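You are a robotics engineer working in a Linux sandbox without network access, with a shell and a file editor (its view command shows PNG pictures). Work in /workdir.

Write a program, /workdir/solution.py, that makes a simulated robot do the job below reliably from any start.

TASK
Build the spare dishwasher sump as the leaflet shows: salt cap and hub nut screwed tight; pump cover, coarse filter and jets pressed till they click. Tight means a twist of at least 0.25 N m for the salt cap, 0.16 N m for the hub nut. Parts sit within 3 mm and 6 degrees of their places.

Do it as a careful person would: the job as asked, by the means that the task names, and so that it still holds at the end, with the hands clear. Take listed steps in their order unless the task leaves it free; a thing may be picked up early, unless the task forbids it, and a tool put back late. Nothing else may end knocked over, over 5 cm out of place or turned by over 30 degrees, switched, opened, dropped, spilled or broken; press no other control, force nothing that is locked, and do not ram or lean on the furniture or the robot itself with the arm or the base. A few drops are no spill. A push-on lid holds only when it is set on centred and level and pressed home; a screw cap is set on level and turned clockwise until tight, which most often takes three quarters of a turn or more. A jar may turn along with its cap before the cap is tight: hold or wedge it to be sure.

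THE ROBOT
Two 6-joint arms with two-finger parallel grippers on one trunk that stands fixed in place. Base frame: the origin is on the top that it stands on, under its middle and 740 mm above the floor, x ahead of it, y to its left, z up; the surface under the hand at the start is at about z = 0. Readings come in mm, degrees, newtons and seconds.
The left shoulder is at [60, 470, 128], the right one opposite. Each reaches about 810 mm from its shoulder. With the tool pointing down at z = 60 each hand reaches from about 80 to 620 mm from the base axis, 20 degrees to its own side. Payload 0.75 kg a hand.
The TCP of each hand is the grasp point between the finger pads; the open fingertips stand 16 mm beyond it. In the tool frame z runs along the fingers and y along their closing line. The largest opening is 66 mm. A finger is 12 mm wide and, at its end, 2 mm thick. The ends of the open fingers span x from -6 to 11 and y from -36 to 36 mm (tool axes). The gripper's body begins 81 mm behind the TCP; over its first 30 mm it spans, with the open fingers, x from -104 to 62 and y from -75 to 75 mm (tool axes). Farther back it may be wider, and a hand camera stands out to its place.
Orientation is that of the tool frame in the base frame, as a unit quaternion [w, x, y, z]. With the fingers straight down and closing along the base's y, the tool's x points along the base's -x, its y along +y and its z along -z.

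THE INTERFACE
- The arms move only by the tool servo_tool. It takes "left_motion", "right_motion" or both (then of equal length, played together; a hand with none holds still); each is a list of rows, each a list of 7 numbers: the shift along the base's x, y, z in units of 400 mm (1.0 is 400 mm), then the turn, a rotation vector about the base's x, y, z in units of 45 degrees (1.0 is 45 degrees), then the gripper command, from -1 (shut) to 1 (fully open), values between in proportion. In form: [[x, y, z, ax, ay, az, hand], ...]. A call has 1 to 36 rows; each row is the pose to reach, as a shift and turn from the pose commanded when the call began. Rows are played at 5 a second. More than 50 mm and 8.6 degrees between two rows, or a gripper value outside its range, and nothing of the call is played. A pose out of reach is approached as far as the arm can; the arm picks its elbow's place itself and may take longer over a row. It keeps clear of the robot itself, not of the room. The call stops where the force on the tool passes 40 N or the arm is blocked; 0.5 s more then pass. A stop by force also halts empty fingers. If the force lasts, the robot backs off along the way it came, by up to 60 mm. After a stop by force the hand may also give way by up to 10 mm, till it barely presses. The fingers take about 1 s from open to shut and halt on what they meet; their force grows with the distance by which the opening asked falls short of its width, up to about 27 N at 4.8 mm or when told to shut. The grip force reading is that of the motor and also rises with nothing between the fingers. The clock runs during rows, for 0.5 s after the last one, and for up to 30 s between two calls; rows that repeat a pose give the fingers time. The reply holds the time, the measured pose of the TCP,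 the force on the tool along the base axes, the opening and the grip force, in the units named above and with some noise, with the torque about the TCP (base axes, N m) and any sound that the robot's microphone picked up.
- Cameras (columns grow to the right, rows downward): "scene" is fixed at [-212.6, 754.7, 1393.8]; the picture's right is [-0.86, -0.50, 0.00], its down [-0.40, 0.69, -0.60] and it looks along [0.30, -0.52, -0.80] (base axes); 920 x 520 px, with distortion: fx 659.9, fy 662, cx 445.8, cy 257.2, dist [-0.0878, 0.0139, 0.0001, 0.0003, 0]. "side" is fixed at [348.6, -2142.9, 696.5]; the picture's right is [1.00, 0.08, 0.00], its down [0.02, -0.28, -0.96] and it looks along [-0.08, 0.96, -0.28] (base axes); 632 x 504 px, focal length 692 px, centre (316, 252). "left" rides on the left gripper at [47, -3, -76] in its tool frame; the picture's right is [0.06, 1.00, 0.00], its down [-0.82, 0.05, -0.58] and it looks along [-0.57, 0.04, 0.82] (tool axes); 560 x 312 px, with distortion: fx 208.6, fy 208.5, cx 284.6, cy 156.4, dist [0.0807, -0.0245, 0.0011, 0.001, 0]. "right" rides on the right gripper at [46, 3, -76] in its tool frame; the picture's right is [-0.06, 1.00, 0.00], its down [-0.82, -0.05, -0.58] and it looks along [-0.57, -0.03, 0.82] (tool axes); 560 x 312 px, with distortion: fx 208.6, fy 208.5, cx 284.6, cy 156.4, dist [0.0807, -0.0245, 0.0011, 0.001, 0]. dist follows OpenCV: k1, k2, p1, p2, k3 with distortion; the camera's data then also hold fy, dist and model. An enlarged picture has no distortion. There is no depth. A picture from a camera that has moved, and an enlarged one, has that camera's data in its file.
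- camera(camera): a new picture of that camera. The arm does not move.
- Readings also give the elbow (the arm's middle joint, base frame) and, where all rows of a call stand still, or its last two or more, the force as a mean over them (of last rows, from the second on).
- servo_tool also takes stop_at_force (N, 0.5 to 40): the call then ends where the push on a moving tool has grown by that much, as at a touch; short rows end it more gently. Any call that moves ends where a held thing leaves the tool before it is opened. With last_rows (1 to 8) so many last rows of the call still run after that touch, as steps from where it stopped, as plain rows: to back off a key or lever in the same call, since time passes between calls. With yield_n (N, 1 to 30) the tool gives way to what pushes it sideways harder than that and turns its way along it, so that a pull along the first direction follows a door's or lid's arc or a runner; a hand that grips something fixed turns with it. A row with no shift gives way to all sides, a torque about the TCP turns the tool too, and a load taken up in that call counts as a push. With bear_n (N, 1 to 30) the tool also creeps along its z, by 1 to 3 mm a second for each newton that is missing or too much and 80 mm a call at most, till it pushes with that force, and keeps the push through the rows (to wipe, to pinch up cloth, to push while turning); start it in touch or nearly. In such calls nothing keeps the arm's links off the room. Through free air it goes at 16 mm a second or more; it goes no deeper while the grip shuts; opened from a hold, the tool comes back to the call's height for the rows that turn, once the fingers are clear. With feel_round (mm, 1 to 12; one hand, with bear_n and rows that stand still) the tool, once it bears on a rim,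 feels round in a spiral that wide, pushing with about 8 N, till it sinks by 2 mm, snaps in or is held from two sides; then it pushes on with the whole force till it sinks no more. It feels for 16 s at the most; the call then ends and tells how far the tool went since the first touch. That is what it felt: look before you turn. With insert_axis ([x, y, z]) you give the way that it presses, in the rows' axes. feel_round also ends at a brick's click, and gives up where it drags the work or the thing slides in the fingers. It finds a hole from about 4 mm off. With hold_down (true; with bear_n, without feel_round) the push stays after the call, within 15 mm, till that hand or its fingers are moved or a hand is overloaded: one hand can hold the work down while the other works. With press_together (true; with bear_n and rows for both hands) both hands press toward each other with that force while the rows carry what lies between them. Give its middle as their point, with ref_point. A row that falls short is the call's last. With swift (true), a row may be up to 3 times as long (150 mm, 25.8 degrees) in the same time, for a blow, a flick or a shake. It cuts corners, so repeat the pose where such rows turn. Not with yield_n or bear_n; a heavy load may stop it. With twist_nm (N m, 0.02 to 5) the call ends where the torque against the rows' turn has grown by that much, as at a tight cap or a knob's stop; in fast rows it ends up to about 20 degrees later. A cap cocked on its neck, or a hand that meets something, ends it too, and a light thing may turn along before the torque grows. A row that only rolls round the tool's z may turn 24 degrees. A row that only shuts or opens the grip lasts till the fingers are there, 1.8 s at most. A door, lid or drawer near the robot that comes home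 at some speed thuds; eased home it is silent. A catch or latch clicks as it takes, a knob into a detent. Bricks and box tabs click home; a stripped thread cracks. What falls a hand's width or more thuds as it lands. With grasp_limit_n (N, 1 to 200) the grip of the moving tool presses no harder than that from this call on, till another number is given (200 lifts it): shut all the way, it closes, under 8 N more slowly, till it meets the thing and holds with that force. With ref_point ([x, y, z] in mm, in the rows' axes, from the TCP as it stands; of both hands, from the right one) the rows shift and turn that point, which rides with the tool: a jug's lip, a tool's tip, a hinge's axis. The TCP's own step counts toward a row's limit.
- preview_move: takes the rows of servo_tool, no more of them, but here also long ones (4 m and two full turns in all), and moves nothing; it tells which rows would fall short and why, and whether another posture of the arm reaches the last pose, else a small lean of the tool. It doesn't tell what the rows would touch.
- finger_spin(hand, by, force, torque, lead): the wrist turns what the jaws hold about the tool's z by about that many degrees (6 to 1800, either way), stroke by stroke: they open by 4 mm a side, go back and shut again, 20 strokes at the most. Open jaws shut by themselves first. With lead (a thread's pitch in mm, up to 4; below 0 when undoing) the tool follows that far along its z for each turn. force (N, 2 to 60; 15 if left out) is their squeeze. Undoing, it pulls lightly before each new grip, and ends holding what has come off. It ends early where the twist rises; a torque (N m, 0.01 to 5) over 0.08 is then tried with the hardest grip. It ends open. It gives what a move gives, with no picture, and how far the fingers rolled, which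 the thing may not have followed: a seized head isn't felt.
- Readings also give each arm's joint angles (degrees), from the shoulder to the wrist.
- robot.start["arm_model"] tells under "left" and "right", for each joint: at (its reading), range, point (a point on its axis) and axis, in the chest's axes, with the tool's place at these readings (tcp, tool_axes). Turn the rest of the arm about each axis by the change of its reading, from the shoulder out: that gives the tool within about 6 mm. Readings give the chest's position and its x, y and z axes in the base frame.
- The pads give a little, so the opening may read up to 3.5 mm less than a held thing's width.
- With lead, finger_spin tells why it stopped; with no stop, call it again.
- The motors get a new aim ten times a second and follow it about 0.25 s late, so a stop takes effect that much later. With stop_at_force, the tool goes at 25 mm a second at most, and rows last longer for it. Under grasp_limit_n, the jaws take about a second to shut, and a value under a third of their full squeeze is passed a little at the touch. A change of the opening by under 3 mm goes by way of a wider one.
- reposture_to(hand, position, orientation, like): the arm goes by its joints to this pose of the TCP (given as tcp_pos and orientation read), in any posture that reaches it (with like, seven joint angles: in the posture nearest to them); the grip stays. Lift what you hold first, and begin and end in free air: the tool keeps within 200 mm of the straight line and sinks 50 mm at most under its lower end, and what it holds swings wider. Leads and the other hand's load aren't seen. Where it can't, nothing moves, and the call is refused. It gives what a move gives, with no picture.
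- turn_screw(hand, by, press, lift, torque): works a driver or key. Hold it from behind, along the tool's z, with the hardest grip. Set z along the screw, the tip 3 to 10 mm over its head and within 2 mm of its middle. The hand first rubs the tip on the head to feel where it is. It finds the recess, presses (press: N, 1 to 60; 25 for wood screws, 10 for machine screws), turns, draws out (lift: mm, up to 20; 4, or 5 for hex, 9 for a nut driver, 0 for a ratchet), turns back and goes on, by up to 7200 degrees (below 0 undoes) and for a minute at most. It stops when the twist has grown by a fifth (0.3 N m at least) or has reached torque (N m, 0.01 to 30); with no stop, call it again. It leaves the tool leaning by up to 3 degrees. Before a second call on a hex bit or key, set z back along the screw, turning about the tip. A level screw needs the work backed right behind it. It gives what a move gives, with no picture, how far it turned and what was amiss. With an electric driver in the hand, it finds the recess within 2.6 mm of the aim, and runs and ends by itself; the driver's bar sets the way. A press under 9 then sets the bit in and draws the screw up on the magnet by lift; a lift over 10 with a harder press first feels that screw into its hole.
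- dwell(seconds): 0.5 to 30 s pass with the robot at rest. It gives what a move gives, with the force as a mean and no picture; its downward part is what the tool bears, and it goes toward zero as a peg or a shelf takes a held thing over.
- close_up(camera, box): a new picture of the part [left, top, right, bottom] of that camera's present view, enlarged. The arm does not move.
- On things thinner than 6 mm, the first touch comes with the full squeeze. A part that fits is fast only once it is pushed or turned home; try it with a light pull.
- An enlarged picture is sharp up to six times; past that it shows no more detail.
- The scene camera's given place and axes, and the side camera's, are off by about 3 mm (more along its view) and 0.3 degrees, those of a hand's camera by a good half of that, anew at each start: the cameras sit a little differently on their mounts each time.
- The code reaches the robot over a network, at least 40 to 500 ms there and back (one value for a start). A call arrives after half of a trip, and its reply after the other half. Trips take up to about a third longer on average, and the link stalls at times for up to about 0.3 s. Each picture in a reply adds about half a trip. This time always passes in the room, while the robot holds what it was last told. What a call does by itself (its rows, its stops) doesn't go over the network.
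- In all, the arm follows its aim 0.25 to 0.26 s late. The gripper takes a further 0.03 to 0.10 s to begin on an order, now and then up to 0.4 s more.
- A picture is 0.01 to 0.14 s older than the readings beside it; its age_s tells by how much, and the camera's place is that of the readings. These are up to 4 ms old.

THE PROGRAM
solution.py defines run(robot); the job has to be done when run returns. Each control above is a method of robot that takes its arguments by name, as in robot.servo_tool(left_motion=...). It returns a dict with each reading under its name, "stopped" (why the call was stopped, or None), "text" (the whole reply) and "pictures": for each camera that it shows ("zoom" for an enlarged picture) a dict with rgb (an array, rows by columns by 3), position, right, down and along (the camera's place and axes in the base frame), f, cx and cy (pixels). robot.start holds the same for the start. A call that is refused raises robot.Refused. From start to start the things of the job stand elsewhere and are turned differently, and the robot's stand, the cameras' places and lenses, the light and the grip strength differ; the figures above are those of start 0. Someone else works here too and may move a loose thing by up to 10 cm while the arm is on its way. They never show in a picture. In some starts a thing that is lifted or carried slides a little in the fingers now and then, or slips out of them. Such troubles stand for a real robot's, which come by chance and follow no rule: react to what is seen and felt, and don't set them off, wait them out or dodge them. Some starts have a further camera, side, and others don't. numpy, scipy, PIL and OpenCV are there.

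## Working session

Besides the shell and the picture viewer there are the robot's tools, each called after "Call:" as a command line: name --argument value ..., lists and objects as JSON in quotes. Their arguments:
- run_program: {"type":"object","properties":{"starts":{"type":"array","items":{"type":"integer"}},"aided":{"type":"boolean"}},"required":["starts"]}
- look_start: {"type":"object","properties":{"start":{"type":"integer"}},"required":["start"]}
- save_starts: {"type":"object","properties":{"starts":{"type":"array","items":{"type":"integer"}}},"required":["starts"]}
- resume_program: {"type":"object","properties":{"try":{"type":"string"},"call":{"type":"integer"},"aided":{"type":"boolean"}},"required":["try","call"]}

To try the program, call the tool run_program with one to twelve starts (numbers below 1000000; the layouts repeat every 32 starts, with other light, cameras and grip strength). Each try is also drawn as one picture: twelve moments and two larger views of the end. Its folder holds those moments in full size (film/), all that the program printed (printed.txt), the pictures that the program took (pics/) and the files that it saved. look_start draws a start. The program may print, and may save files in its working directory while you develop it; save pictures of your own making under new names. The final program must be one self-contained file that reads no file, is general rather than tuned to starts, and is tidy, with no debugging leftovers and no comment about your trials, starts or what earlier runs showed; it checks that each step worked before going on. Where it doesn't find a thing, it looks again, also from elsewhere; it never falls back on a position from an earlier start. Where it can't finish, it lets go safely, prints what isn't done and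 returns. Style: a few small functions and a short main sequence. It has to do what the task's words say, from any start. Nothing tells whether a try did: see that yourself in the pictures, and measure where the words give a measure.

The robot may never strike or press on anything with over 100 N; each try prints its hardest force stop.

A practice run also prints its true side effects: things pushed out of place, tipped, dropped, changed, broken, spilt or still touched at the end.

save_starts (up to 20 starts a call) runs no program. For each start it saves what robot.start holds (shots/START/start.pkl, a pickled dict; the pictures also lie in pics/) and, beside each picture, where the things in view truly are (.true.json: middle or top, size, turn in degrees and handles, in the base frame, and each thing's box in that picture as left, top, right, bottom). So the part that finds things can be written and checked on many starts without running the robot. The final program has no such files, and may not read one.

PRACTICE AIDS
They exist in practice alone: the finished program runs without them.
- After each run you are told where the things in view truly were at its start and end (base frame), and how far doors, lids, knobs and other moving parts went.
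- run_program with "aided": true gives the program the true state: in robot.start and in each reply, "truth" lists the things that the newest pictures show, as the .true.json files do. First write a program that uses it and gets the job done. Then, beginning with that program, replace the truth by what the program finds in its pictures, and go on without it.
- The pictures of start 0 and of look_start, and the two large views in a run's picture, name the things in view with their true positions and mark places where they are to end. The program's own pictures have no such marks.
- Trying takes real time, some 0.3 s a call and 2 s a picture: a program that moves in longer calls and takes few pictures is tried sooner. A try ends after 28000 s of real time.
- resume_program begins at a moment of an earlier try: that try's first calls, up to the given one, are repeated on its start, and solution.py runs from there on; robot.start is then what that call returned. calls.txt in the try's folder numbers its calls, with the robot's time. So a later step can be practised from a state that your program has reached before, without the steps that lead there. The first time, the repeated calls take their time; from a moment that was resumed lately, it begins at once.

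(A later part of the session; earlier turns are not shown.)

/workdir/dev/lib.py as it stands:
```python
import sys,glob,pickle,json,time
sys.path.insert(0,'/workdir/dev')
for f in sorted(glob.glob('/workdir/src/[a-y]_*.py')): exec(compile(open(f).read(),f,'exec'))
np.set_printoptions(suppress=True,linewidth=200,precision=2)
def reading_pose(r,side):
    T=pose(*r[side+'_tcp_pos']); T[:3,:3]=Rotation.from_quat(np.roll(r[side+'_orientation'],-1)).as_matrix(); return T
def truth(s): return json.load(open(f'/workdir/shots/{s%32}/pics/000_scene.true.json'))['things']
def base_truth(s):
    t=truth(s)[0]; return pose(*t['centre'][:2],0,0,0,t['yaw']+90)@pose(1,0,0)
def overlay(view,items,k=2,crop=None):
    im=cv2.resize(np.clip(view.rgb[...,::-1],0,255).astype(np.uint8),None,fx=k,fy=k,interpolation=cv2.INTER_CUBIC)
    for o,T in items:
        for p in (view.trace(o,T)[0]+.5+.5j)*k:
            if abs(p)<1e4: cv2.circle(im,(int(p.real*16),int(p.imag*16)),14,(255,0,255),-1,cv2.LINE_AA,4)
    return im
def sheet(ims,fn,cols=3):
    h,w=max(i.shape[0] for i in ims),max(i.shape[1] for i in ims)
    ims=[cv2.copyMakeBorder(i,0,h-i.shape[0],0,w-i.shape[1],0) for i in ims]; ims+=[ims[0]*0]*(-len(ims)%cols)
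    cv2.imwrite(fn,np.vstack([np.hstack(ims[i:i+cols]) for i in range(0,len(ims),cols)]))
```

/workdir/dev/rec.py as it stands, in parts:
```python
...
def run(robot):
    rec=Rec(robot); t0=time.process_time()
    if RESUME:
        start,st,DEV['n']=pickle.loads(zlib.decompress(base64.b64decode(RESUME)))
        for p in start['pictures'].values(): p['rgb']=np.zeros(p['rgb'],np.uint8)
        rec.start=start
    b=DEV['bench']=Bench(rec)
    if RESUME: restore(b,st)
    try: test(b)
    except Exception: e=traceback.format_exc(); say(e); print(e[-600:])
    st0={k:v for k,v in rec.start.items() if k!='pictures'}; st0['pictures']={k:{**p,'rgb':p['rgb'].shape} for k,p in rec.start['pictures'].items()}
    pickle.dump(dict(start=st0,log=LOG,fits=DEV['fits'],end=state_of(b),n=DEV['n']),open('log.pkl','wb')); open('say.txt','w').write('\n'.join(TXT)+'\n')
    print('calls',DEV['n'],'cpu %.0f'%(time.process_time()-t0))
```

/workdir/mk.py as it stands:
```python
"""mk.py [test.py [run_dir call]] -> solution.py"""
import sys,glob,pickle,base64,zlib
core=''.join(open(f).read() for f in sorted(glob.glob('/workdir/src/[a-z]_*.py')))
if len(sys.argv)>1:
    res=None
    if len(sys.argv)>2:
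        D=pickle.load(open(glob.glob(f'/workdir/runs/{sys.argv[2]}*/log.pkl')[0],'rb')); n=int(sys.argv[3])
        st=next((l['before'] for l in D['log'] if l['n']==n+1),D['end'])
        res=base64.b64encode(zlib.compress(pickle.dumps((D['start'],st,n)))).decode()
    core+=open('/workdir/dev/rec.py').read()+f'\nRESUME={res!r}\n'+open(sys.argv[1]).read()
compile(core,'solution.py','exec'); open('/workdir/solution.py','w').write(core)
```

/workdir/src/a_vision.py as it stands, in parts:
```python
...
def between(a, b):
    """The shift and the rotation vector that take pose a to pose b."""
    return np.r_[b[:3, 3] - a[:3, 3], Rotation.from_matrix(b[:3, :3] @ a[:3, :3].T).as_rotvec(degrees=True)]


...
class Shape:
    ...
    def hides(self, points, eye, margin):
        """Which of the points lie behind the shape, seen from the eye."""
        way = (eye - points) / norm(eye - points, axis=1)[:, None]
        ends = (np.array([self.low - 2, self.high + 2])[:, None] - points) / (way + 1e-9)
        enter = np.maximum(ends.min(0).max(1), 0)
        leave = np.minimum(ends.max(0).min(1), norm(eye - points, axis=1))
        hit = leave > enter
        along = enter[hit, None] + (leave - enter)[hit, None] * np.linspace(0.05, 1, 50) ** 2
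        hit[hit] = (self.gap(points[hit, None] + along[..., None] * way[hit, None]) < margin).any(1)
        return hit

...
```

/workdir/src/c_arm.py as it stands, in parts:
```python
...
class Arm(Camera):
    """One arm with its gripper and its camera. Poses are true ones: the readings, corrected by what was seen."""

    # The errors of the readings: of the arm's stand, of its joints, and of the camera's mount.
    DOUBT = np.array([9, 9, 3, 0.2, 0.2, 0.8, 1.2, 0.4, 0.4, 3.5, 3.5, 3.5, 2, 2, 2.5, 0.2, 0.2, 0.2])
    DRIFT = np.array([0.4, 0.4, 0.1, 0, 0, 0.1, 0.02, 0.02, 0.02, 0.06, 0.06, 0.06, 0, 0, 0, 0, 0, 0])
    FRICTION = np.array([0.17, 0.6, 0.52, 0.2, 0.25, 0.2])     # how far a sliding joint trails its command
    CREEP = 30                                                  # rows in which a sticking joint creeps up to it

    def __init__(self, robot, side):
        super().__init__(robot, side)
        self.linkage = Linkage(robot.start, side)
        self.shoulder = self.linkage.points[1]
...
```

Call:
run_program --starts '[12,24,3]'

```text
start 12: the program ran to its end; ended at 68 s after 22 calls; force stops 0; side effects: none; picture: runs/011_start12/film.png
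truly, at the start (base frame, mm): sump base middle [347.0, -94.0, 66.0], turned -94.0 degrees; pump impeller middle [129.0, -240.0, 14.0], turned -123.0 degrees; fine filter middle [218.0, 147.0, 25.0], turned -122.0 degrees; flat sieve middle [340.0, 209.0, 8.0], turned -71.0 degrees; salt seal middle [438.0, -329.0, 4.0], turned -96.0 degrees; thrust ring middle [308.0, -289.0, 5.0], turned -83.0 degrees; spray arm middle [203.0, -104.0, 12.0], turned -90.0 degrees; hub washer middle [366.0, -292.0, 4.0], turned -88.0 degrees; pump cover middle [209.0, -357.0, 14.0], turned -75.0 degrees; coarse filter middle [202.0, 236.0, 32.0], turned -73.0 degrees; salt cap middle [531.0, -373.0, 10.0], turned -79.0 degrees; hub nut middle [379.0, 109.0, 10.0], turned -98.0 degrees; blue jet middle [230.0, -283.0, 8.0], turned -99.0 degrees; blue jet middle [269.0, -412.0, 8.0], turned -68.0 degrees; blue jet middle [416.0, -272.0, 8.0], turned -106.0 degrees; blue jet middle [454.0, -411.0, 8.0], turned -61.0 degrees
truly, at the end (base frame, mm): sump base middle [347.0, -94.0, 66.0], turned -94.0 degrees; fine filter middle [218.0, 147.0, 25.0], turned -122.0 degrees; flat sieve middle [340.0, 209.0, 8.0], turned -71.0 degrees; salt seal middle [438.0, -329.0, 4.0], turned -96.0 degrees; thrust ring middle [308.0, -289.0, 5.0], turned -83.0 degrees; spray arm middle [203.0, -104.0, 12.0], turned -90.0 degrees; hub washer middle [366.0, -292.0, 4.0], turned -88.0 degrees; pump cover middle [209.0, -357.0, 14.0], turned -75.0 degrees; coarse filter middle [202.0, 236.0, 32.0], turned -73.0 degrees; salt cap middle [531.0, -373.0, 10.0], turned -79.0 degrees; hub nut middle [379.0, 109.0, 10.0], turned -98.0 degrees; blue jet middle [230.0, -283.0, 8.0], turned -99.0 degrees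; blue jet middle [269.0, -412.0, 8.0], turned -68.0 degrees; blue jet middle [416.0, -272.0, 8.0], turned -106.0 degrees; blue jet middle [454.0, -411.0, 8.0], turned -61.0 degrees; orange jet middle [276.0, -353.0, 8.0], turned -113.0 degrees
Traceback (most recent call last):
  File "solution.py", line 697, in run
    try: test(b)
         ~~~~^^^
  File "solution.py", line 713, in test
    tune(b,a); say(a.error)
    ~~~~^^^^^
  File "solution.py", line 649, in tune
    raise Trouble(f"the {arm.name} hand's camera does not see the base")
<run_path>.Trouble: the right hand's camera does not see the base

calls 22 cpu 58

start 24: the program ran to its end; ended at 69 s after 20 calls; force stops 0; side effects: none; picture: runs/011_start24/film.png
truly, at the start (base frame, mm): sump base middle [355.0, -93.0, 66.0], turned -92.0 degrees; pump impeller middle [260.0, -277.0, 14.0], turned -97.0 degrees; fine filter middle [224.0, 101.0, 25.0], turned -85.0 degrees; flat sieve middle [350.0, 155.0, 8.0], turned -99.0 degrees; salt seal middle [433.0, -289.0, 4.0], turned -99.0 degrees; thrust ring middle [319.0, -289.0, 5.0], turned -92.0 degrees; spray arm middle [164.0, -93.0, 12.0], turned -74.0 degrees; hub washer middle [365.0, -285.0, 4.0], turned -90.0 degrees; pump cover middle [173.0, -364.0, 14.0], turned -84.0 degrees; coarse filter middle [201.0, 217.0, 32.0], turned -60.0 degrees; salt cap middle [506.0, -396.0, 10.0], turned -56.0 degrees; hub nut middle [450.0, 116.0, 10.0], turned -100.0 degrees; blue jet middle [415.0, -365.0, 8.0], turned -75.0 degrees; blue jet middle [233.0, -396.0, 8.0], turned -111.0 degrees; blue jet middle [296.0, -344.0, 8.0], turned -121.0 degrees; blue jet middle [281.0, -384.0, 8.0], turned -91.0 degrees
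truly, at the end (base frame, mm): sump base middle [355.0, -93.0, 66.0], turned -92.0 degrees; pump impeller middle [260.0, -277.0, 14.0], turned -97.0 degrees; fine filter middle [224.0, 101.0, 25.0], turned -85.0 degrees; flat sieve middle [350.0, 155.0, 8.0], turned -99.0 degrees; salt seal middle [433.0, -289.0, 4.0], turned -99.0 degrees; thrust ring middle [319.0, -289.0, 5.0], turned -92.0 degrees; spray arm middle [164.0, -93.0, 12.0], turned -74.0 degrees; hub washer middle [365.0, -285.0, 4.0], turned -90.0 degrees; pump cover middle [173.0, -364.0, 14.0], turned -84.0 degrees; coarse filter middle [201.0, 217.0, 32.0], turned -60.0 degrees; salt cap middle [506.0, -396.0, 10.0], turned -56.0 degrees; hub nut middle [450.0, 116.0, 10.0], turned -100.0 degrees; blue jet middle [415.0, -365.0, 8.0], turned -75.0 degrees; blue jet middle [233.0, -396.0, 8.0], turned -111.0 degrees; blue jet middle [296.0, -344.0, 8.0], turned -121.0 degrees; blue jet middle [281.0, -384.0, 8.0], turned -91.0 degrees
Traceback (most recent call last):
  File "solution.py", line 697, in run
    try: test(b)
         ~~~~^^^
  File "solution.py", line 713, in test
    tune(b,a); say(a.error)
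    ~~~~^^^^^
  File "solution.py", line 649, in tune
    raise Trouble(f"the {arm.name} hand's camera does not see the base")
<run_path>.Trouble: the right hand's camera does not see the base

calls 20 cpu 51

start 3: the program ran to its end; ended at 66 s after 21 calls; force stops 0; side effects: none; picture: runs/011_start3/film.png
truly, at the start (base frame, mm): sump base middle [361.0, -80.0, 66.0], turned -89.0 degrees; pump impeller middle [230.0, -339.0, 14.0], turned -92.0 degrees; fine filter middle [126.0, 67.0, 25.0], turned -117.0 degrees; flat sieve middle [350.0, 205.0, 8.0], turned -99.0 degrees; salt seal middle [433.0, -281.0, 4.0], turned -87.0 degrees; thrust ring middle [314.0, -271.0, 5.0], turned -69.0 degrees; spray arm middle [166.0, -122.0, 12.0], turned -89.0 degrees; hub washer middle [366.0, -259.0, 4.0], turned -92.0 degrees; pump cover middle [115.0, -317.0, 14.0], turned -62.0 degrees; coarse filter middle [211.0, 193.0, 32.0], turned -81.0 degrees; salt cap middle [501.0, -377.0, 10.0], turned -63.0 degrees; hub nut middle [450.0, 157.0, 10.0], turned -128.0 degrees; blue jet middle [282.0, -320.0, 8.0], turned -85.0 degrees; blue jet middle [177.0, -368.0, 8.0], turned -110.0 degrees; blue jet middle [262.0, -284.0, 8.0], turned -90.0 degrees; blue jet middle [300.0, -367.0, 8.0], turned -113.0 degrees
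truly, at the end (base frame, mm): sump base middle [361.0, -80.0, 66.0], turned -89.0 degrees; pump impeller middle [230.0, -339.0, 14.0], turned -92.0 degrees; fine filter middle [126.0, 67.0, 25.0], turned -117.0 degrees; flat sieve middle [350.0, 205.0, 8.0], turned -99.0 degrees; salt seal middle [433.0, -281.0, 4.0], turned -87.0 degrees; thrust ring middle [314.0, -271.0, 5.0], turned -69.0 degrees; spray arm middle [166.0, -122.0, 12.0], turned -89.0 degrees; hub washer middle [366.0, -259.0, 4.0], turned -92.0 degrees; pump cover middle [115.0, -317.0, 14.0], turned -62.0 degrees; coarse filter middle [211.0, 193.0, 32.0], turned -81.0 degrees; salt cap middle [501.0, -377.0, 10.0], turned -63.0 degrees; hub nut middle [450.0, 157.0, 10.0], turned -128.0 degrees; blue jet middle [282.0, -320.0, 8.0], turned -85.0 degrees; blue jet middle [177.0, -368.0, 8.0], turned -110.0 degrees; blue jet middle [262.0, -284.0, 8.0], turned -90.0 degrees; blue jet middle [300.0, -367.0, 8.0], turned -113.0 degrees
Traceback (most recent call last):
  File "solution.py", line 697, in run
    try: test(b)
         ~~~~^^^
  File "solution.py", line 713, in test
    tune(b,a); say(a.error)
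    ~~~~^^^^^
  File "solution.py", line 649, in tune
    raise Trouble(f"the {arm.name} hand's camera does not see the base")
<run_path>.Trouble: the right hand's camera does not see the base

calls 21 cpu 50
```

```bash
cd /workdir; cat > dev/fits.py <<'E'
import sys,glob; sys.path.insert(0,'/workdir/dev')
from lib import *
d=glob.glob(f'/workdir/runs/{sys.argv[1]}*')[0]; F=sorted(glob.glob(d+'/fit_*.jpg')+glob.glob(d+'/*/fit_*.jpg'))
lo,hi=int(sys.argv[2]),int(sys.argv[3]); F=[f for f in F if lo<=int(f.split('fit_')[1][:4])<=hi]
k=float(sys.argv[4]) if len(sys.argv)>4 else .66
print(len(F)); sheet([cv2.resize(cv2.imread(f),None,fx=k,fy=k,interpolation=cv2.INTER_AREA) for f in F[:24]],'/workdir/tmp/a.png',int(1700/(840*k)))
E
ls runs/011_start12 | head -30; paste runs/011_start*/say.txt | head -20; python dev/fits.py 011_start12 0 30
```

```text
calls.txt
film
film.png
fit_0012_001.jpg
fit_0012_002.jpg
fit_0015_003.jpg
fit_0015_004.jpg
fit_0019_005.jpg
fit_0019_006.jpg
fit_0022_007.jpg
fit_0022_008.jpg
log.pkl
pics
printed.txt
say.txt
solution.py
[9] base [344.61 -80.52   0.  ]	[7] base [349.26 -93.54   0.  ]	[8] base [366.23 -79.81   0.  ]
[9] spray arm [198.62 -90.04   0.  ]	[7] spray arm [157.39 -90.05   0.  ]	[8] spray arm [ 169.73 -122.7     0.  ]
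[9] flat sieve [335.88 225.63   0.  ]	[7] flat sieve [344.65 151.51   0.  ]	[8] flat sieve [352.16 206.39   0.  ]
[9] salt cap [ 529.39 -359.5     0.  ]	[7] salt cap [ 500.1  -395.04    0.  ]	[8] salt cap [ 507.41 -376.19    0.  ]
[9] salt seal [ 435.76 -315.29    0.  ]	[7] salt seal [ 426.86 -289.1     0.  ]	[8] salt seal [ 438.62 -280.36    0.  ]
[9] pump cover [ 206.18 -344.67    0.  ]	[7] pump cover [ 166.68 -360.86    0.  ]	[8] pump cover [ 119.49 -318.7     0.  ]
[9] fine filter [212.52 162.26   0.  ]	[7] fine filter [218.63  99.36   0.  ]	[8] fine filter [128.19  65.52   0.  ]
[9] coarse filter [196.33 252.35   0.  ]	[7] coarse filter None	[8] coarse filter [212.7  192.45   0.  ]
[9] pump impeller [ 124.77 -227.16    0.  ]	[7] pump impeller None	[8] pump impeller [ 235.6  -340.49    0.  ]
[9] hub nut [375.02 124.55   0.  ]	[7] hub nut [444.23 113.32   0.  ]	[8] hub nut [451.96 157.93   0.  ]
[9] thrust ring [ 305.16 -275.77    0.  ]	[7] thrust ring [ 312.48 -288.58    0.  ]	[8] thrust ring [ 318.46 -271.08    0.  ]
[9] hub washer [ 363.65 -278.33    0.  ]	[7] hub washer [ 358.93 -284.62    0.  ]	[8] hub washer [ 371.21 -259.19    0.  ]
[9] blue jet [ 266.43 -398.86    0.  ]	[7] blue jet [ 289.6 -342.3    0. ]	[8] blue jet [ 266.61 -284.87    0.  ]
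[9] blue jet [ 226.32 -269.64    0.  ]	[7] blue jet [ 408.32 -364.93    0.  ]	[8] blue jet [ 287.48 -320.96    0.  ]
[9] blue jet [ 452.44 -397.04    0.  ]	[7] blue jet [ 226.02 -393.55    0.  ]	[8] blue jet [ 305.22 -367.03    0.  ]
[9] blue jet [ 413.83 -258.85    0.  ]	[7] blue jet [ 274.54 -381.86    0.  ]	[8] blue jet [ 182.92 -369.33    0.  ]
[9] orange jet [ 273.15 -340.19    0.  ]	[7] orange jet [ 335.68 -352.57    0.  ]	[8] orange jet [ 337.2  -320.06    0.  ]
[9] orange jet [ 409.03 -385.14    0.  ]	[7] orange jet [ 483.45 -330.5     0.  ]	[8] orange jet [ 349.66 -387.23    0.  ]
[9] leaflet [497. -95.   0.]	[7] leaflet [497. -95.   0.]	[8] leaflet [497. -95.   0.]
[22] Traceback (most recent call last):	[20] Traceback (most recent call last):	[21] Traceback (most recent call last):
8
```

View /workdir/tmp/a.png

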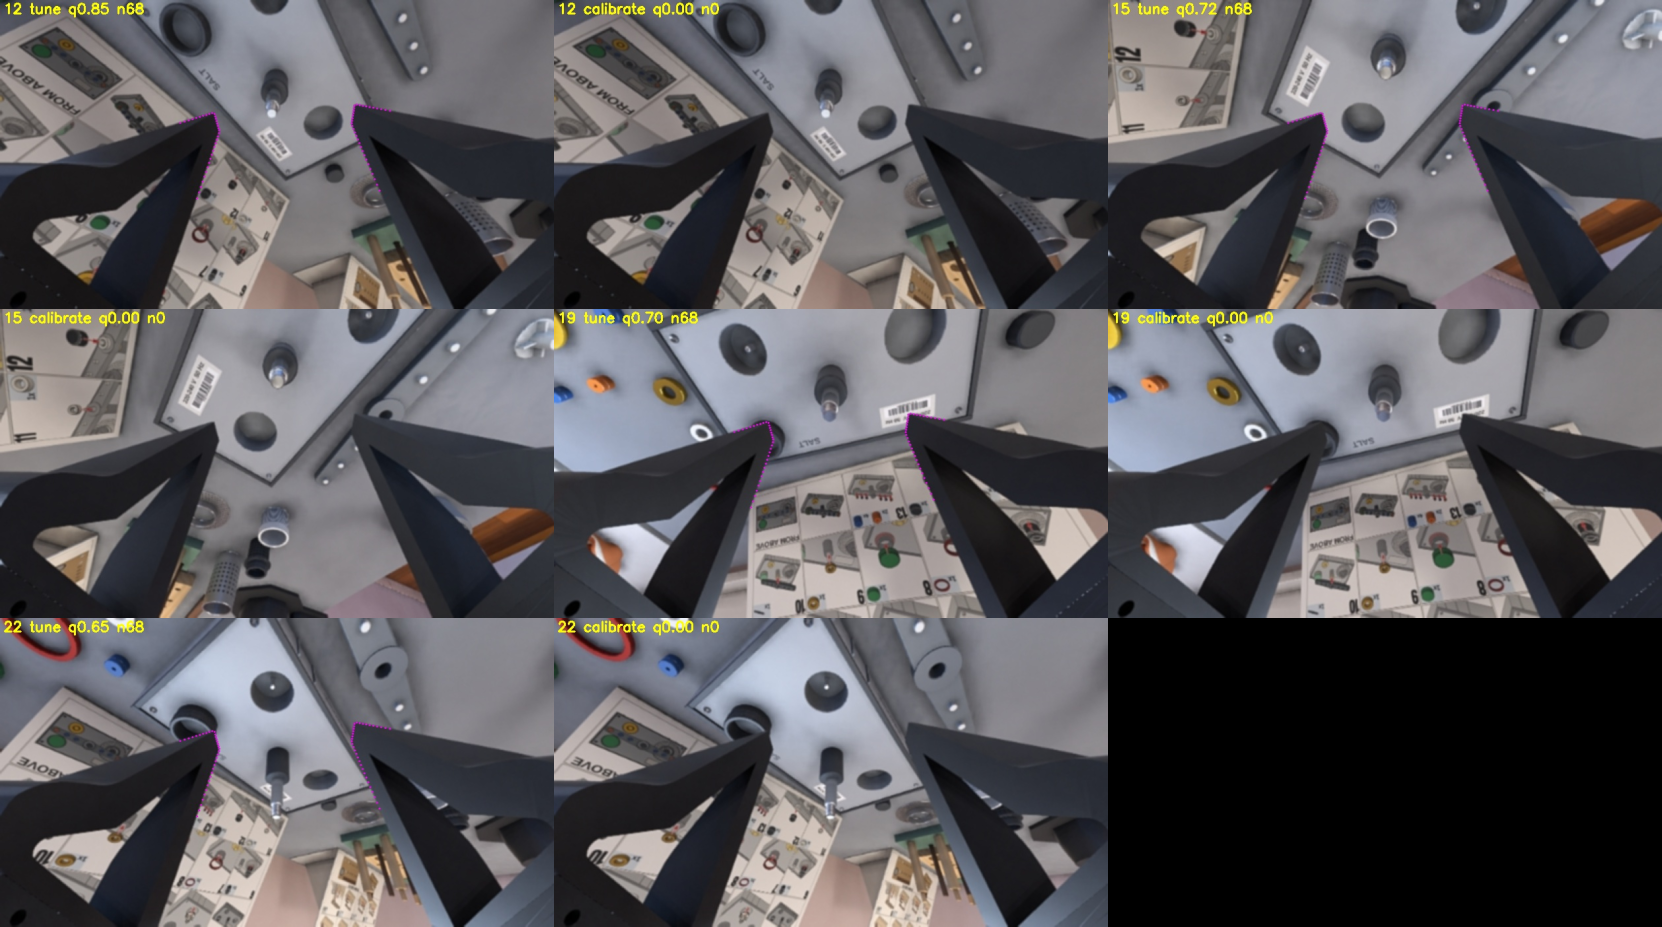

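```bash
cd /workdir; sed -i 's/leave = np.minimum(ends.max(0).min(1), norm(eye - points, axis=1))/leave = np.minimum(ends.max(0).min(1), norm(eye - points, axis=1) - 35)/' src/a_vision.py; sed -i 's/np.array(\[9, 9, 3, 0.2/np.array([12, 12, 3, 0.2/' src/c_arm.py; sed -i "s/print(e\[-600:\])/print(e[-200:])/" dev/rec.py; python mk.py tests/shapes.py; cat runs/011_start12/calls.txt | head -12 | cut -c1-200
```

```text
1 1.7 s servo_tool
2 3.5 s servo_tool
3 5.2 s servo_tool
4 7.0 s servo_tool
5 8.9 s servo_tool
6 10.6 s servo_tool
7 10.8 s close_up
8 11.2 s close_up
9 11.6 s close_up
10 44.6 s servo_tool
11 46.3 s servo_tool
12 46.6 s camera
```

Call:
run_program --starts '[12,3]'

```text
start 12: the program ran to its end; ended at 672 s after 319 calls; force stops 0; side effects: none; picture: runs/012_start12/film.png
truly, at the start (base frame, mm): sump base middle [347.0, -94.0, 66.0], turned -94.0 degrees; pump impeller middle [129.0, -240.0, 14.0], turned -123.0 degrees; fine filter middle [218.0, 147.0, 25.0], turned -122.0 degrees; flat sieve middle [340.0, 209.0, 8.0], turned -71.0 degrees; salt seal middle [438.0, -329.0, 4.0], turned -96.0 degrees; thrust ring middle [308.0, -289.0, 5.0], turned -83.0 degrees; spray arm middle [203.0, -104.0, 12.0], turned -90.0 degrees; hub washer middle [366.0, -292.0, 4.0], turned -88.0 degrees; pump cover middle [209.0, -357.0, 14.0], turned -75.0 degrees; coarse filter middle [202.0, 236.0, 32.0], turned -73.0 degrees; salt cap middle [531.0, -373.0, 10.0], turned -79.0 degrees; hub nut middle [379.0, 109.0, 10.0], turned -98.0 degrees; blue jet middle [230.0, -283.0, 8.0], turned -99.0 degrees; blue jet middle [269.0, -412.0, 8.0], turned -68.0 degrees; blue jet middle [416.0, -272.0, 8.0], turned -106.0 degrees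; blue jet middle [454.0, -411.0, 8.0], turned -61.0 degrees
truly, at the end (base frame, mm): sump base middle [347.0, -94.0, 66.0], turned -94.0 degrees; pump impeller middle [129.0, -240.0, 14.0], turned -123.0 degrees; fine filter middle [218.0, 147.0, 25.0], turned -122.0 degrees; flat sieve middle [340.0, 209.0, 8.0], turned -71.0 degrees; salt seal middle [438.0, -329.0, 4.0], turned -96.0 degrees; thrust ring middle [308.0, -289.0, 5.0], turned -83.0 degrees; spray arm middle [203.0, -104.0, 12.0], turned -90.0 degrees; hub washer middle [366.0, -292.0, 4.0], turned -88.0 degrees; pump cover middle [209.0, -357.0, 14.0], turned -75.0 degrees; coarse filter middle [202.0, 236.0, 32.0], turned -73.0 degrees; salt cap middle [531.0, -373.0, 10.0], turned -79.0 degrees; hub nut middle [379.0, 109.0, 10.0], turned -98.0 degrees; blue jet middle [230.0, -283.0, 8.0], turned -99.0 degrees; blue jet middle [269.0, -412.0, 8.0], turned -68.0 degrees; blue jet middle [416.0, -272.0, 8.0], turned -106.0 degrees; blue jet middle [454.0, -411.0, 8.0], turned -61.0 degrees
calls 319 cpu 101

start 3: the program ran to its end; ended at 677 s after 319 calls; force stops 0; side effects: none; picture: runs/012_start3/film.png
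truly, at the start (base frame, mm): sump base middle [361.0, -80.0, 66.0], turned -89.0 degrees; pump impeller middle [230.0, -339.0, 14.0], turned -92.0 degrees; fine filter middle [126.0, 67.0, 25.0], turned -117.0 degrees; flat sieve middle [350.0, 205.0, 8.0], turned -99.0 degrees; salt seal middle [433.0, -281.0, 4.0], turned -87.0 degrees; thrust ring middle [314.0, -271.0, 5.0], turned -69.0 degrees; spray arm middle [166.0, -122.0, 12.0], turned -89.0 degrees; hub washer middle [366.0, -259.0, 4.0], turned -92.0 degrees; pump cover middle [115.0, -317.0, 14.0], turned -62.0 degrees; coarse filter middle [211.0, 193.0, 32.0], turned -81.0 degrees; salt cap middle [501.0, -377.0, 10.0], turned -63.0 degrees; hub nut middle [450.0, 157.0, 10.0], turned -128.0 degrees; blue jet middle [282.0, -320.0, 8.0], turned -85.0 degrees; blue jet middle [177.0, -368.0, 8.0], turned -110.0 degrees; blue jet middle [262.0, -284.0, 8.0], turned -90.0 degrees; blue jet middle [300.0, -367.0, 8.0], turned -113.0 degrees
truly, at the end (base frame, mm): sump base middle [361.0, -80.0, 66.0], turned -89.0 degrees; pump impeller middle [230.0, -339.0, 14.0], turned -92.0 degrees; fine filter middle [126.0, 67.0, 25.0], turned -117.0 degrees; flat sieve middle [350.0, 205.0, 8.0], turned -99.0 degrees; salt seal middle [433.0, -281.0, 4.0], turned -87.0 degrees; thrust ring middle [314.0, -271.0, 5.0], turned -69.0 degrees; spray arm middle [166.0, -122.0, 12.0], turned -89.0 degrees; hub washer middle [366.0, -259.0, 4.0], turned -92.0 degrees; pump cover middle [115.0, -317.0, 14.0], turned -62.0 degrees; coarse filter middle [211.0, 193.0, 32.0], turned -81.0 degrees; salt cap middle [501.0, -377.0, 10.0], turned -63.0 degrees; hub nut middle [450.0, 157.0, 10.0], turned -128.0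 degrees; blue jet middle [282.0, -320.0, 8.0], turned -85.0 degrees; blue jet middle [177.0, -368.0, 8.0], turned -110.0 degrees; blue jet middle [262.0, -284.0, 8.0], turned -90.0 degrees; blue jet middle [300.0, -367.0, 8.0], turned -113.0 degrees
calls 319 cpu 94
```

```bash
cd /workdir; paste runs/012_start12/say.txt runs/012_start3/say.txt | tail -n +20 | sed 's/  */ /g' | cut -c1-230; python - <<'E'
import sys; sys.path.insert(0,'dev')
from lib import *
D=pickle.load(open('runs/012_start12/log.pkl','rb'))
for f in D['fits']:
    if f['who']=='calibrate': print(f['n'],'%.2f'%f['q'],f['count'],between(f['T0'],f['T'])[3:],between(inv(f['T0']),inv(f['T']))[:3])
F=[f for f in D['fits'] if f['who']=='test' or f['who']=='measure']
fs=[glob.glob('runs/012_start12/fit_%04d*'%f['n'])[0] for f in F]
sheet([cv2.resize(cv2.imread(f)[:,130:710],None,fx=.48,fy=.48,interpolation=cv2.INTER_AREA) for f in fs],'tmp/a.png',6)
E
```

```text
[21] [-9.77 12.42 0.9 -0.08 0. 0.05 0.65 0.18 -0.05 -1.58 -1.81 -0.16 0.27 -1.43 -0.55 0.04 0.12 0.08]	[21] [ 0.09 0.27 -0.19 -0.11 -0.01 0.65 1.04 0.34 -0.08 -4.27 0.29 -1. -0.01 -0.27 2.67 0.04 0.01 0.11]
[24] PART spray arm [199.04 -91.89 -1.15] 0.67	[24] PART spray arm [ 169.82 -123.68 -1.27] 0.65
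[27] PART spray arm [199.92 -91.39 -0.34] 0.58	[27] PART spray arm [ 170.07 -123.54 0.13] 0.54
[30] PART spray arm [199.3 -91.3 -1.08] 0.70	[30] PART spray arm [ 170.35 -122.62 -1.22] 0.67
[35] PART salt cap [ 527.79 -360.22 -0.63] 0.48	[34] PART salt cap [ 505.76 -376.32 -1.34] 0.56
[39] PART salt cap [ 529.74 -359.78 -0.61] 0.67	[37] PART salt cap [ 506.07 -376.09 -0.89] 0.71
[43] PART salt cap [ 528.39 -359.76 -0.49] 0.60	[39] PART salt cap [ 505.48 -376.11 -1.32] 0.64
[47] PART salt seal [ 435.04 -316.4 -0.3 ] 0.89	[43] PART salt seal [ 437.6 -281.19 -1.05] 0.85
[50] PART salt seal [ 435.72 -316.18 0.92] 0.86	[46] PART salt seal [ 437.6 -281.21 -0.44] 0.82
[53] PART salt seal [ 434.99 -315.48 -1.07] 0.85	[49] PART salt seal [ 438.14 -280.21 -1.39] 0.84
[56] PART pump cover [ 206.52 -346.05 -0.88] 0.75	[52] PART pump cover [ 119.4 -319.04 -1.05] 0.71
[59] PART pump cover [ 207.29 -344.64 -1. ] 0.83	[55] PART pump cover [ 119.66 -318.86 -0.74] 0.73
[62] PART pump cover [ 206.19 -345.15 -1. ] 0.77	[57] PART pump cover [ 119.59 -318.19 -1.03] 0.78
[65] PART pump impeller [ 125.5 -228.43 -0.51] 0.80	[59] PART pump impeller [ 234.57 -340.78 -0.28] 0.82
[68] PART pump impeller [ 126.9 -226.56 -1.01] 0.76	[62] PART pump impeller [ 235.59 -340.03 -0.54] 0.75
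[72] PART pump impeller [ 125.64 -227.86 -0.09] 0.89	[65] PART pump impeller [ 234.73 -340.31 0.25] 0.88
[76] PART thrust ring [ 304.7 -276.88 -0.66] 0.70	[68] PART thrust ring [ 317.51 -271.51 -1.05] 0.64
[79] PART thrust ring [ 306.54 -275.7 -0.98] 0.87	[71] PART thrust ring [ 319.31 -270.14 -1.97] 0.85
[82] PART thrust ring [ 305.03 -276.42 -0.47] 0.70	[74] PART thrust ring [ 317.9 -271.24 -2.03] 0.82
[85] PART hub washer [ 362.85 -279.57 -0.5 ] 0.91	[78] PART hub washer [ 370.41 -259.95 -0.89] 0.90
[88] PART hub washer [ 363.74 -279.14 -0.43] 0.89	[81] PART hub washer [ 370.79 -259.57 -0.78] 0.85
[92] PART hub washer [ 362.76 -279.04 -0.49] 0.98	[85] PART hub washer [ 370.6 -258.78 -0.83] 0.97
[95] PART blue jet [ 266.32 -399.82 0.41] 0.83	[89] PART blue jet [ 265.8 -285.21 0.77] 0.78
[98] PART blue jet [ 267.16 -399.4 0.35] 0.86	[92] PART blue jet [ 266.18 -284.94 -0.42] 0.86
[101] PART blue jet [ 267.01 -399.12 -0.63] 0.86	[95] PART blue jet [ 266.09 -284.91 -0.38] 0.80
[104] PART orange jet [ 273.07 -340.91 -0.24] 0.89	[98] PART orange jet [ 336.17 -320.85 -0.87] 0.87
[107] PART orange jet [ 274.95 -340.04 -0.71] 0.94	[101] PART orange jet [ 336.63 -320.06 0.26] 0.81
[110] PART orange jet [ 273.12 -340.51 -0.24] 0.89	[104] PART orange jet [ 336.64 -320.25 -0.55] 0.86
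[115] BASE pump	[108] BASE pump
[123] settle 8 [-1.44 -0.45 -1.74 0.04 0.32 0.2 ]	[116] settle 8 [-1.29 -0.12 -0.91 -0.05 0.17 -0.18]
[131] settle 8 [-1.33 -2.48 -1.81 -0.31 0.63 -0. ]	[124] settle 8 [ 1.84 -0.21 0.24 -0.13 -0.39 -0.13]
[135] BASE pump	[128] BASE pump
[143] settle 8 [ 0.24 0.27 1.35 -0.1 0.05 -0.06]	[136] settle 8 [-2.12 -1.43 -1.53 -0.28 0.41 -0.21]
[151] settle 8 [ 0.77 2.89 1.98 0.31 -0.31 -0.3 ]	[144] settle 8 [-1.3 -3.66 -3.53 -0.49 0.29 -0.28]
[155] BASE neck	[148] BASE neck
[163] settle 8 [-0.93 -0. -0.17 -0.15 0.18 0.31]	[156] settle 8 [ 2.86 1.14 1.4 0.19 -0.57 0.01]
[167] settle 4 [ 0.22 -0.15 -0.13 -0.12 -0.03 0.01]	[164] settle 8 [-1.66 -1.14 -3.42 -0.31 0.27 0.02]
[171] BASE neck	[168] BASE neck
[179] settle 8 [-0.83 0.15 -2.64 0.08 0.25 0.26]	[171] settle 3 [ 0.08 0.21 0.2 -0.08 0.13 0.27]
[187] settle 8 [-0.36 0.58 -0.76 -0.02 0.05 0.25]	[179] settle 8 [ 0.48 2.04 1.71 0.16 -0.22 0.05]
[191] BASE spindle	[184] BASE spindle
[199] settle 8 [-2.42 -1.67 -2.84 -0.56 0.47 0.17]	[192] settle 8 [-0.38 -0.56 -4.38 -0.19 0.12 -0.1 ]
[207] settle 8 [-0.19 -0.39 -1.09 -0.11 -0.03 0.15]	[200] settle 8 [ 1.6 -0.27 2.42 0.15 -0.16 -0.21]
[211] BASE spindle	[204] BASE spindle
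[216] settle 5 [-0.14 0.05 -0.31 0.1 0.12 -0.17]	[212] settle 8 [ 1.42 0.05 7.24 0.56 -0.28 0.1 ]
[224] settle 8 [-0.95 -1.39 -4.8 -0.71 0.16 0.07]	[220] settle 8 [-0.88 -0.1 -1.71 -0.33 0.07 -0.13]
[229] BASE filter	[225] BASE filter
[237] settle 8 [ 1.32 1.7 0.46 0.24 -0.46 -0.21]	[233] settle 8 [-0.81 -0.79 -1.69 -0.22 0.07 0.14]
[245] settle 8 [ 1.15 0.85 1.85 -0.02 -0.19 0.13]	[241] settle 8 [-1.1 -1.22 -5.41 -0.21 0.3 -0.16]
[249] BASE filter	[246] BASE filter
[257] settle 8 [-0.09 -0.65 0.85 -0.14 -0.06 0.11]	[254] settle 8 [-1.05 -0.75 -3.53 -0.19 0.18 0.21]
[259] settle 2 [ 0.15 -0.11 -0.15 -0.06 0.09 -0.17]	[262] settle 8 [ 0.66 -2.11 -2.44 -0.59 0.1 0.25]
[275] [-2.21 13.38 1.48 0.11 -0.02 0.49 -0.49 0.23 -0.01 1.92 0.34 -2.13 0.64 -0.08 -2.39 0.13 -0.05 -0.13]	[278] [-0.74 -1.42 0.62 0.1 -0.05 0.01 0.22 0.18 0.04 -1.22 -0.48 -2.01 0.75 -0.13 2.79 0.02 -0.18 -0.16]
[278] PART flat sieve [335.57 223.42 -0.09] 0.57	[281] PART flat sieve [352.71 205.2 -0.53] 0.46
[281] PART flat sieve [336.55 222.24 -0.57] 0.62	[284] PART flat sieve [353.73 204.02 -0.63] 0.57
[284] PART flat sieve [335.43 224.06 -0.14] 0.58	[287] PART flat sieve [352.39 206.09 -0.11] 0.54
[287] PART fine filter [213.7 160.05 1.29] 0.66	[291] PART fine filter [128.29 65.84 0.5 ] 0.63
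[290] PART fine filter [213.48 158.8 1.32] 0.71	[294] PART fine filter [127.45 64.45 0.88] 0.68
[294] PART fine filter [213.97 160.02 1.86] 0.63	[297] PART fine filter [128.71 66.12 1.64] 0.57
[298] PART coarse filter [197.81 249.29 1.68] 0.56	[301] PART coarse filter [213.33 192.1 1.39] 0.53
[302] PART coarse filter [198.02 248.19 2.09] 0.62	[304] PART coarse filter [213.23 190.73 1.64] 0.54
[306] PART coarse filter [197.97 249.25 1.89] 0.66	[307] PART coarse filter [213.41 192.42 1.4 ] 0.63
[309] PART hub nut [375.03 122.94 -1.25] 0.62	[310] PART hub nut [451.93 156.94 -1.41] 0.50
[312] PART hub nut [375.59 122.62 -0.23] 0.74	[313] PART hub nut [453.08 156.24 -0.75] 0.68
[316] PART hub nut [374.32 123.92 0.11] 0.81	[316] PART hub nut [451.65 157.6 -0.12] 0.83
12 0.74 496 [1.7  0.97 1.43] [-9.11 16.48 -1.27]
15 0.75 348 [-0.03  0.04  0.15] [ 0.09 -0.2   0.02]
18 0.78 418 [-0.15  0.09  0.07] [ 0.27  0.73 -0.09]
21 0.77 426 [ 0.01  0.07 -0.02] [-0.93  0.14  0.6 ]
114 0.74 316 [-0.03 -0.03  0.07] [0.2  0.66 0.03]
115 0.79 55 [ 0.01 -0.02 -0.02] [-0.02 -0.07  0.6 ]
134 0.80 209 [ 0.01 -0.01  0.1 ] [ 0.24  0.27 -0.58]
135 0.79 56 [-0.04 -0.02  0.  ] [0.24 0.08 0.43]
154 0.79 220 [-0.13  0.02 -0.  ] [-0.62 -0.77 -0.37]
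155 0.70 172 [-0.08 -0.06 -0.04] [ 0.27 -0.05  0.15]
170 0.73 223 [-0.02 -0.12 -0.21] [-0.15  0.78  0.25]
171 0.69 172 [-0.07 -0.04  0.03] [0.08 0.25 0.65]
190 0.73 451 [-0.03  0.09 -0.03] [-0.07 -0.53 -0.55]
191 0.66 178 [-0.03  0.04 -0.01] [0.1  0.13 0.14]
210 0.68 400 [-0.01 -0.13  0.13] [ 0.37  0.33 -0.21]
211 0.69 226 [-0.15  0.14 -0.03] [ 0.86 -0.58  0.38]
228 0.81 126 [-0.18 -0.04 -0.06] [-0.07 -0.3  -0.7 ]
229 0.77 53 [ 0.08 -0.03  0.01] [0.02 0.43 0.32]
248 0.77 163 [-0.01  0.08  0.07] [ 0.05 -0.47 -0.48]
249 0.77 48 [ 0.1  -0.06  0.01] [-0.68  0.    0.45]
265 0.68 512 [-0.75  2.29 -0.16] [-3.61 14.71  1.43]
268 0.85 200 [-0.11 -0.08  0.01] [ 0.93  0.21 -0.85]
272 0.83 145 [0.09 0.01 0.06] [-0.26 -0.1  -0.15]
275 0.68 472 [ 0.06 -0.13 -0.06] [-0.33  0.81  0.49]
```

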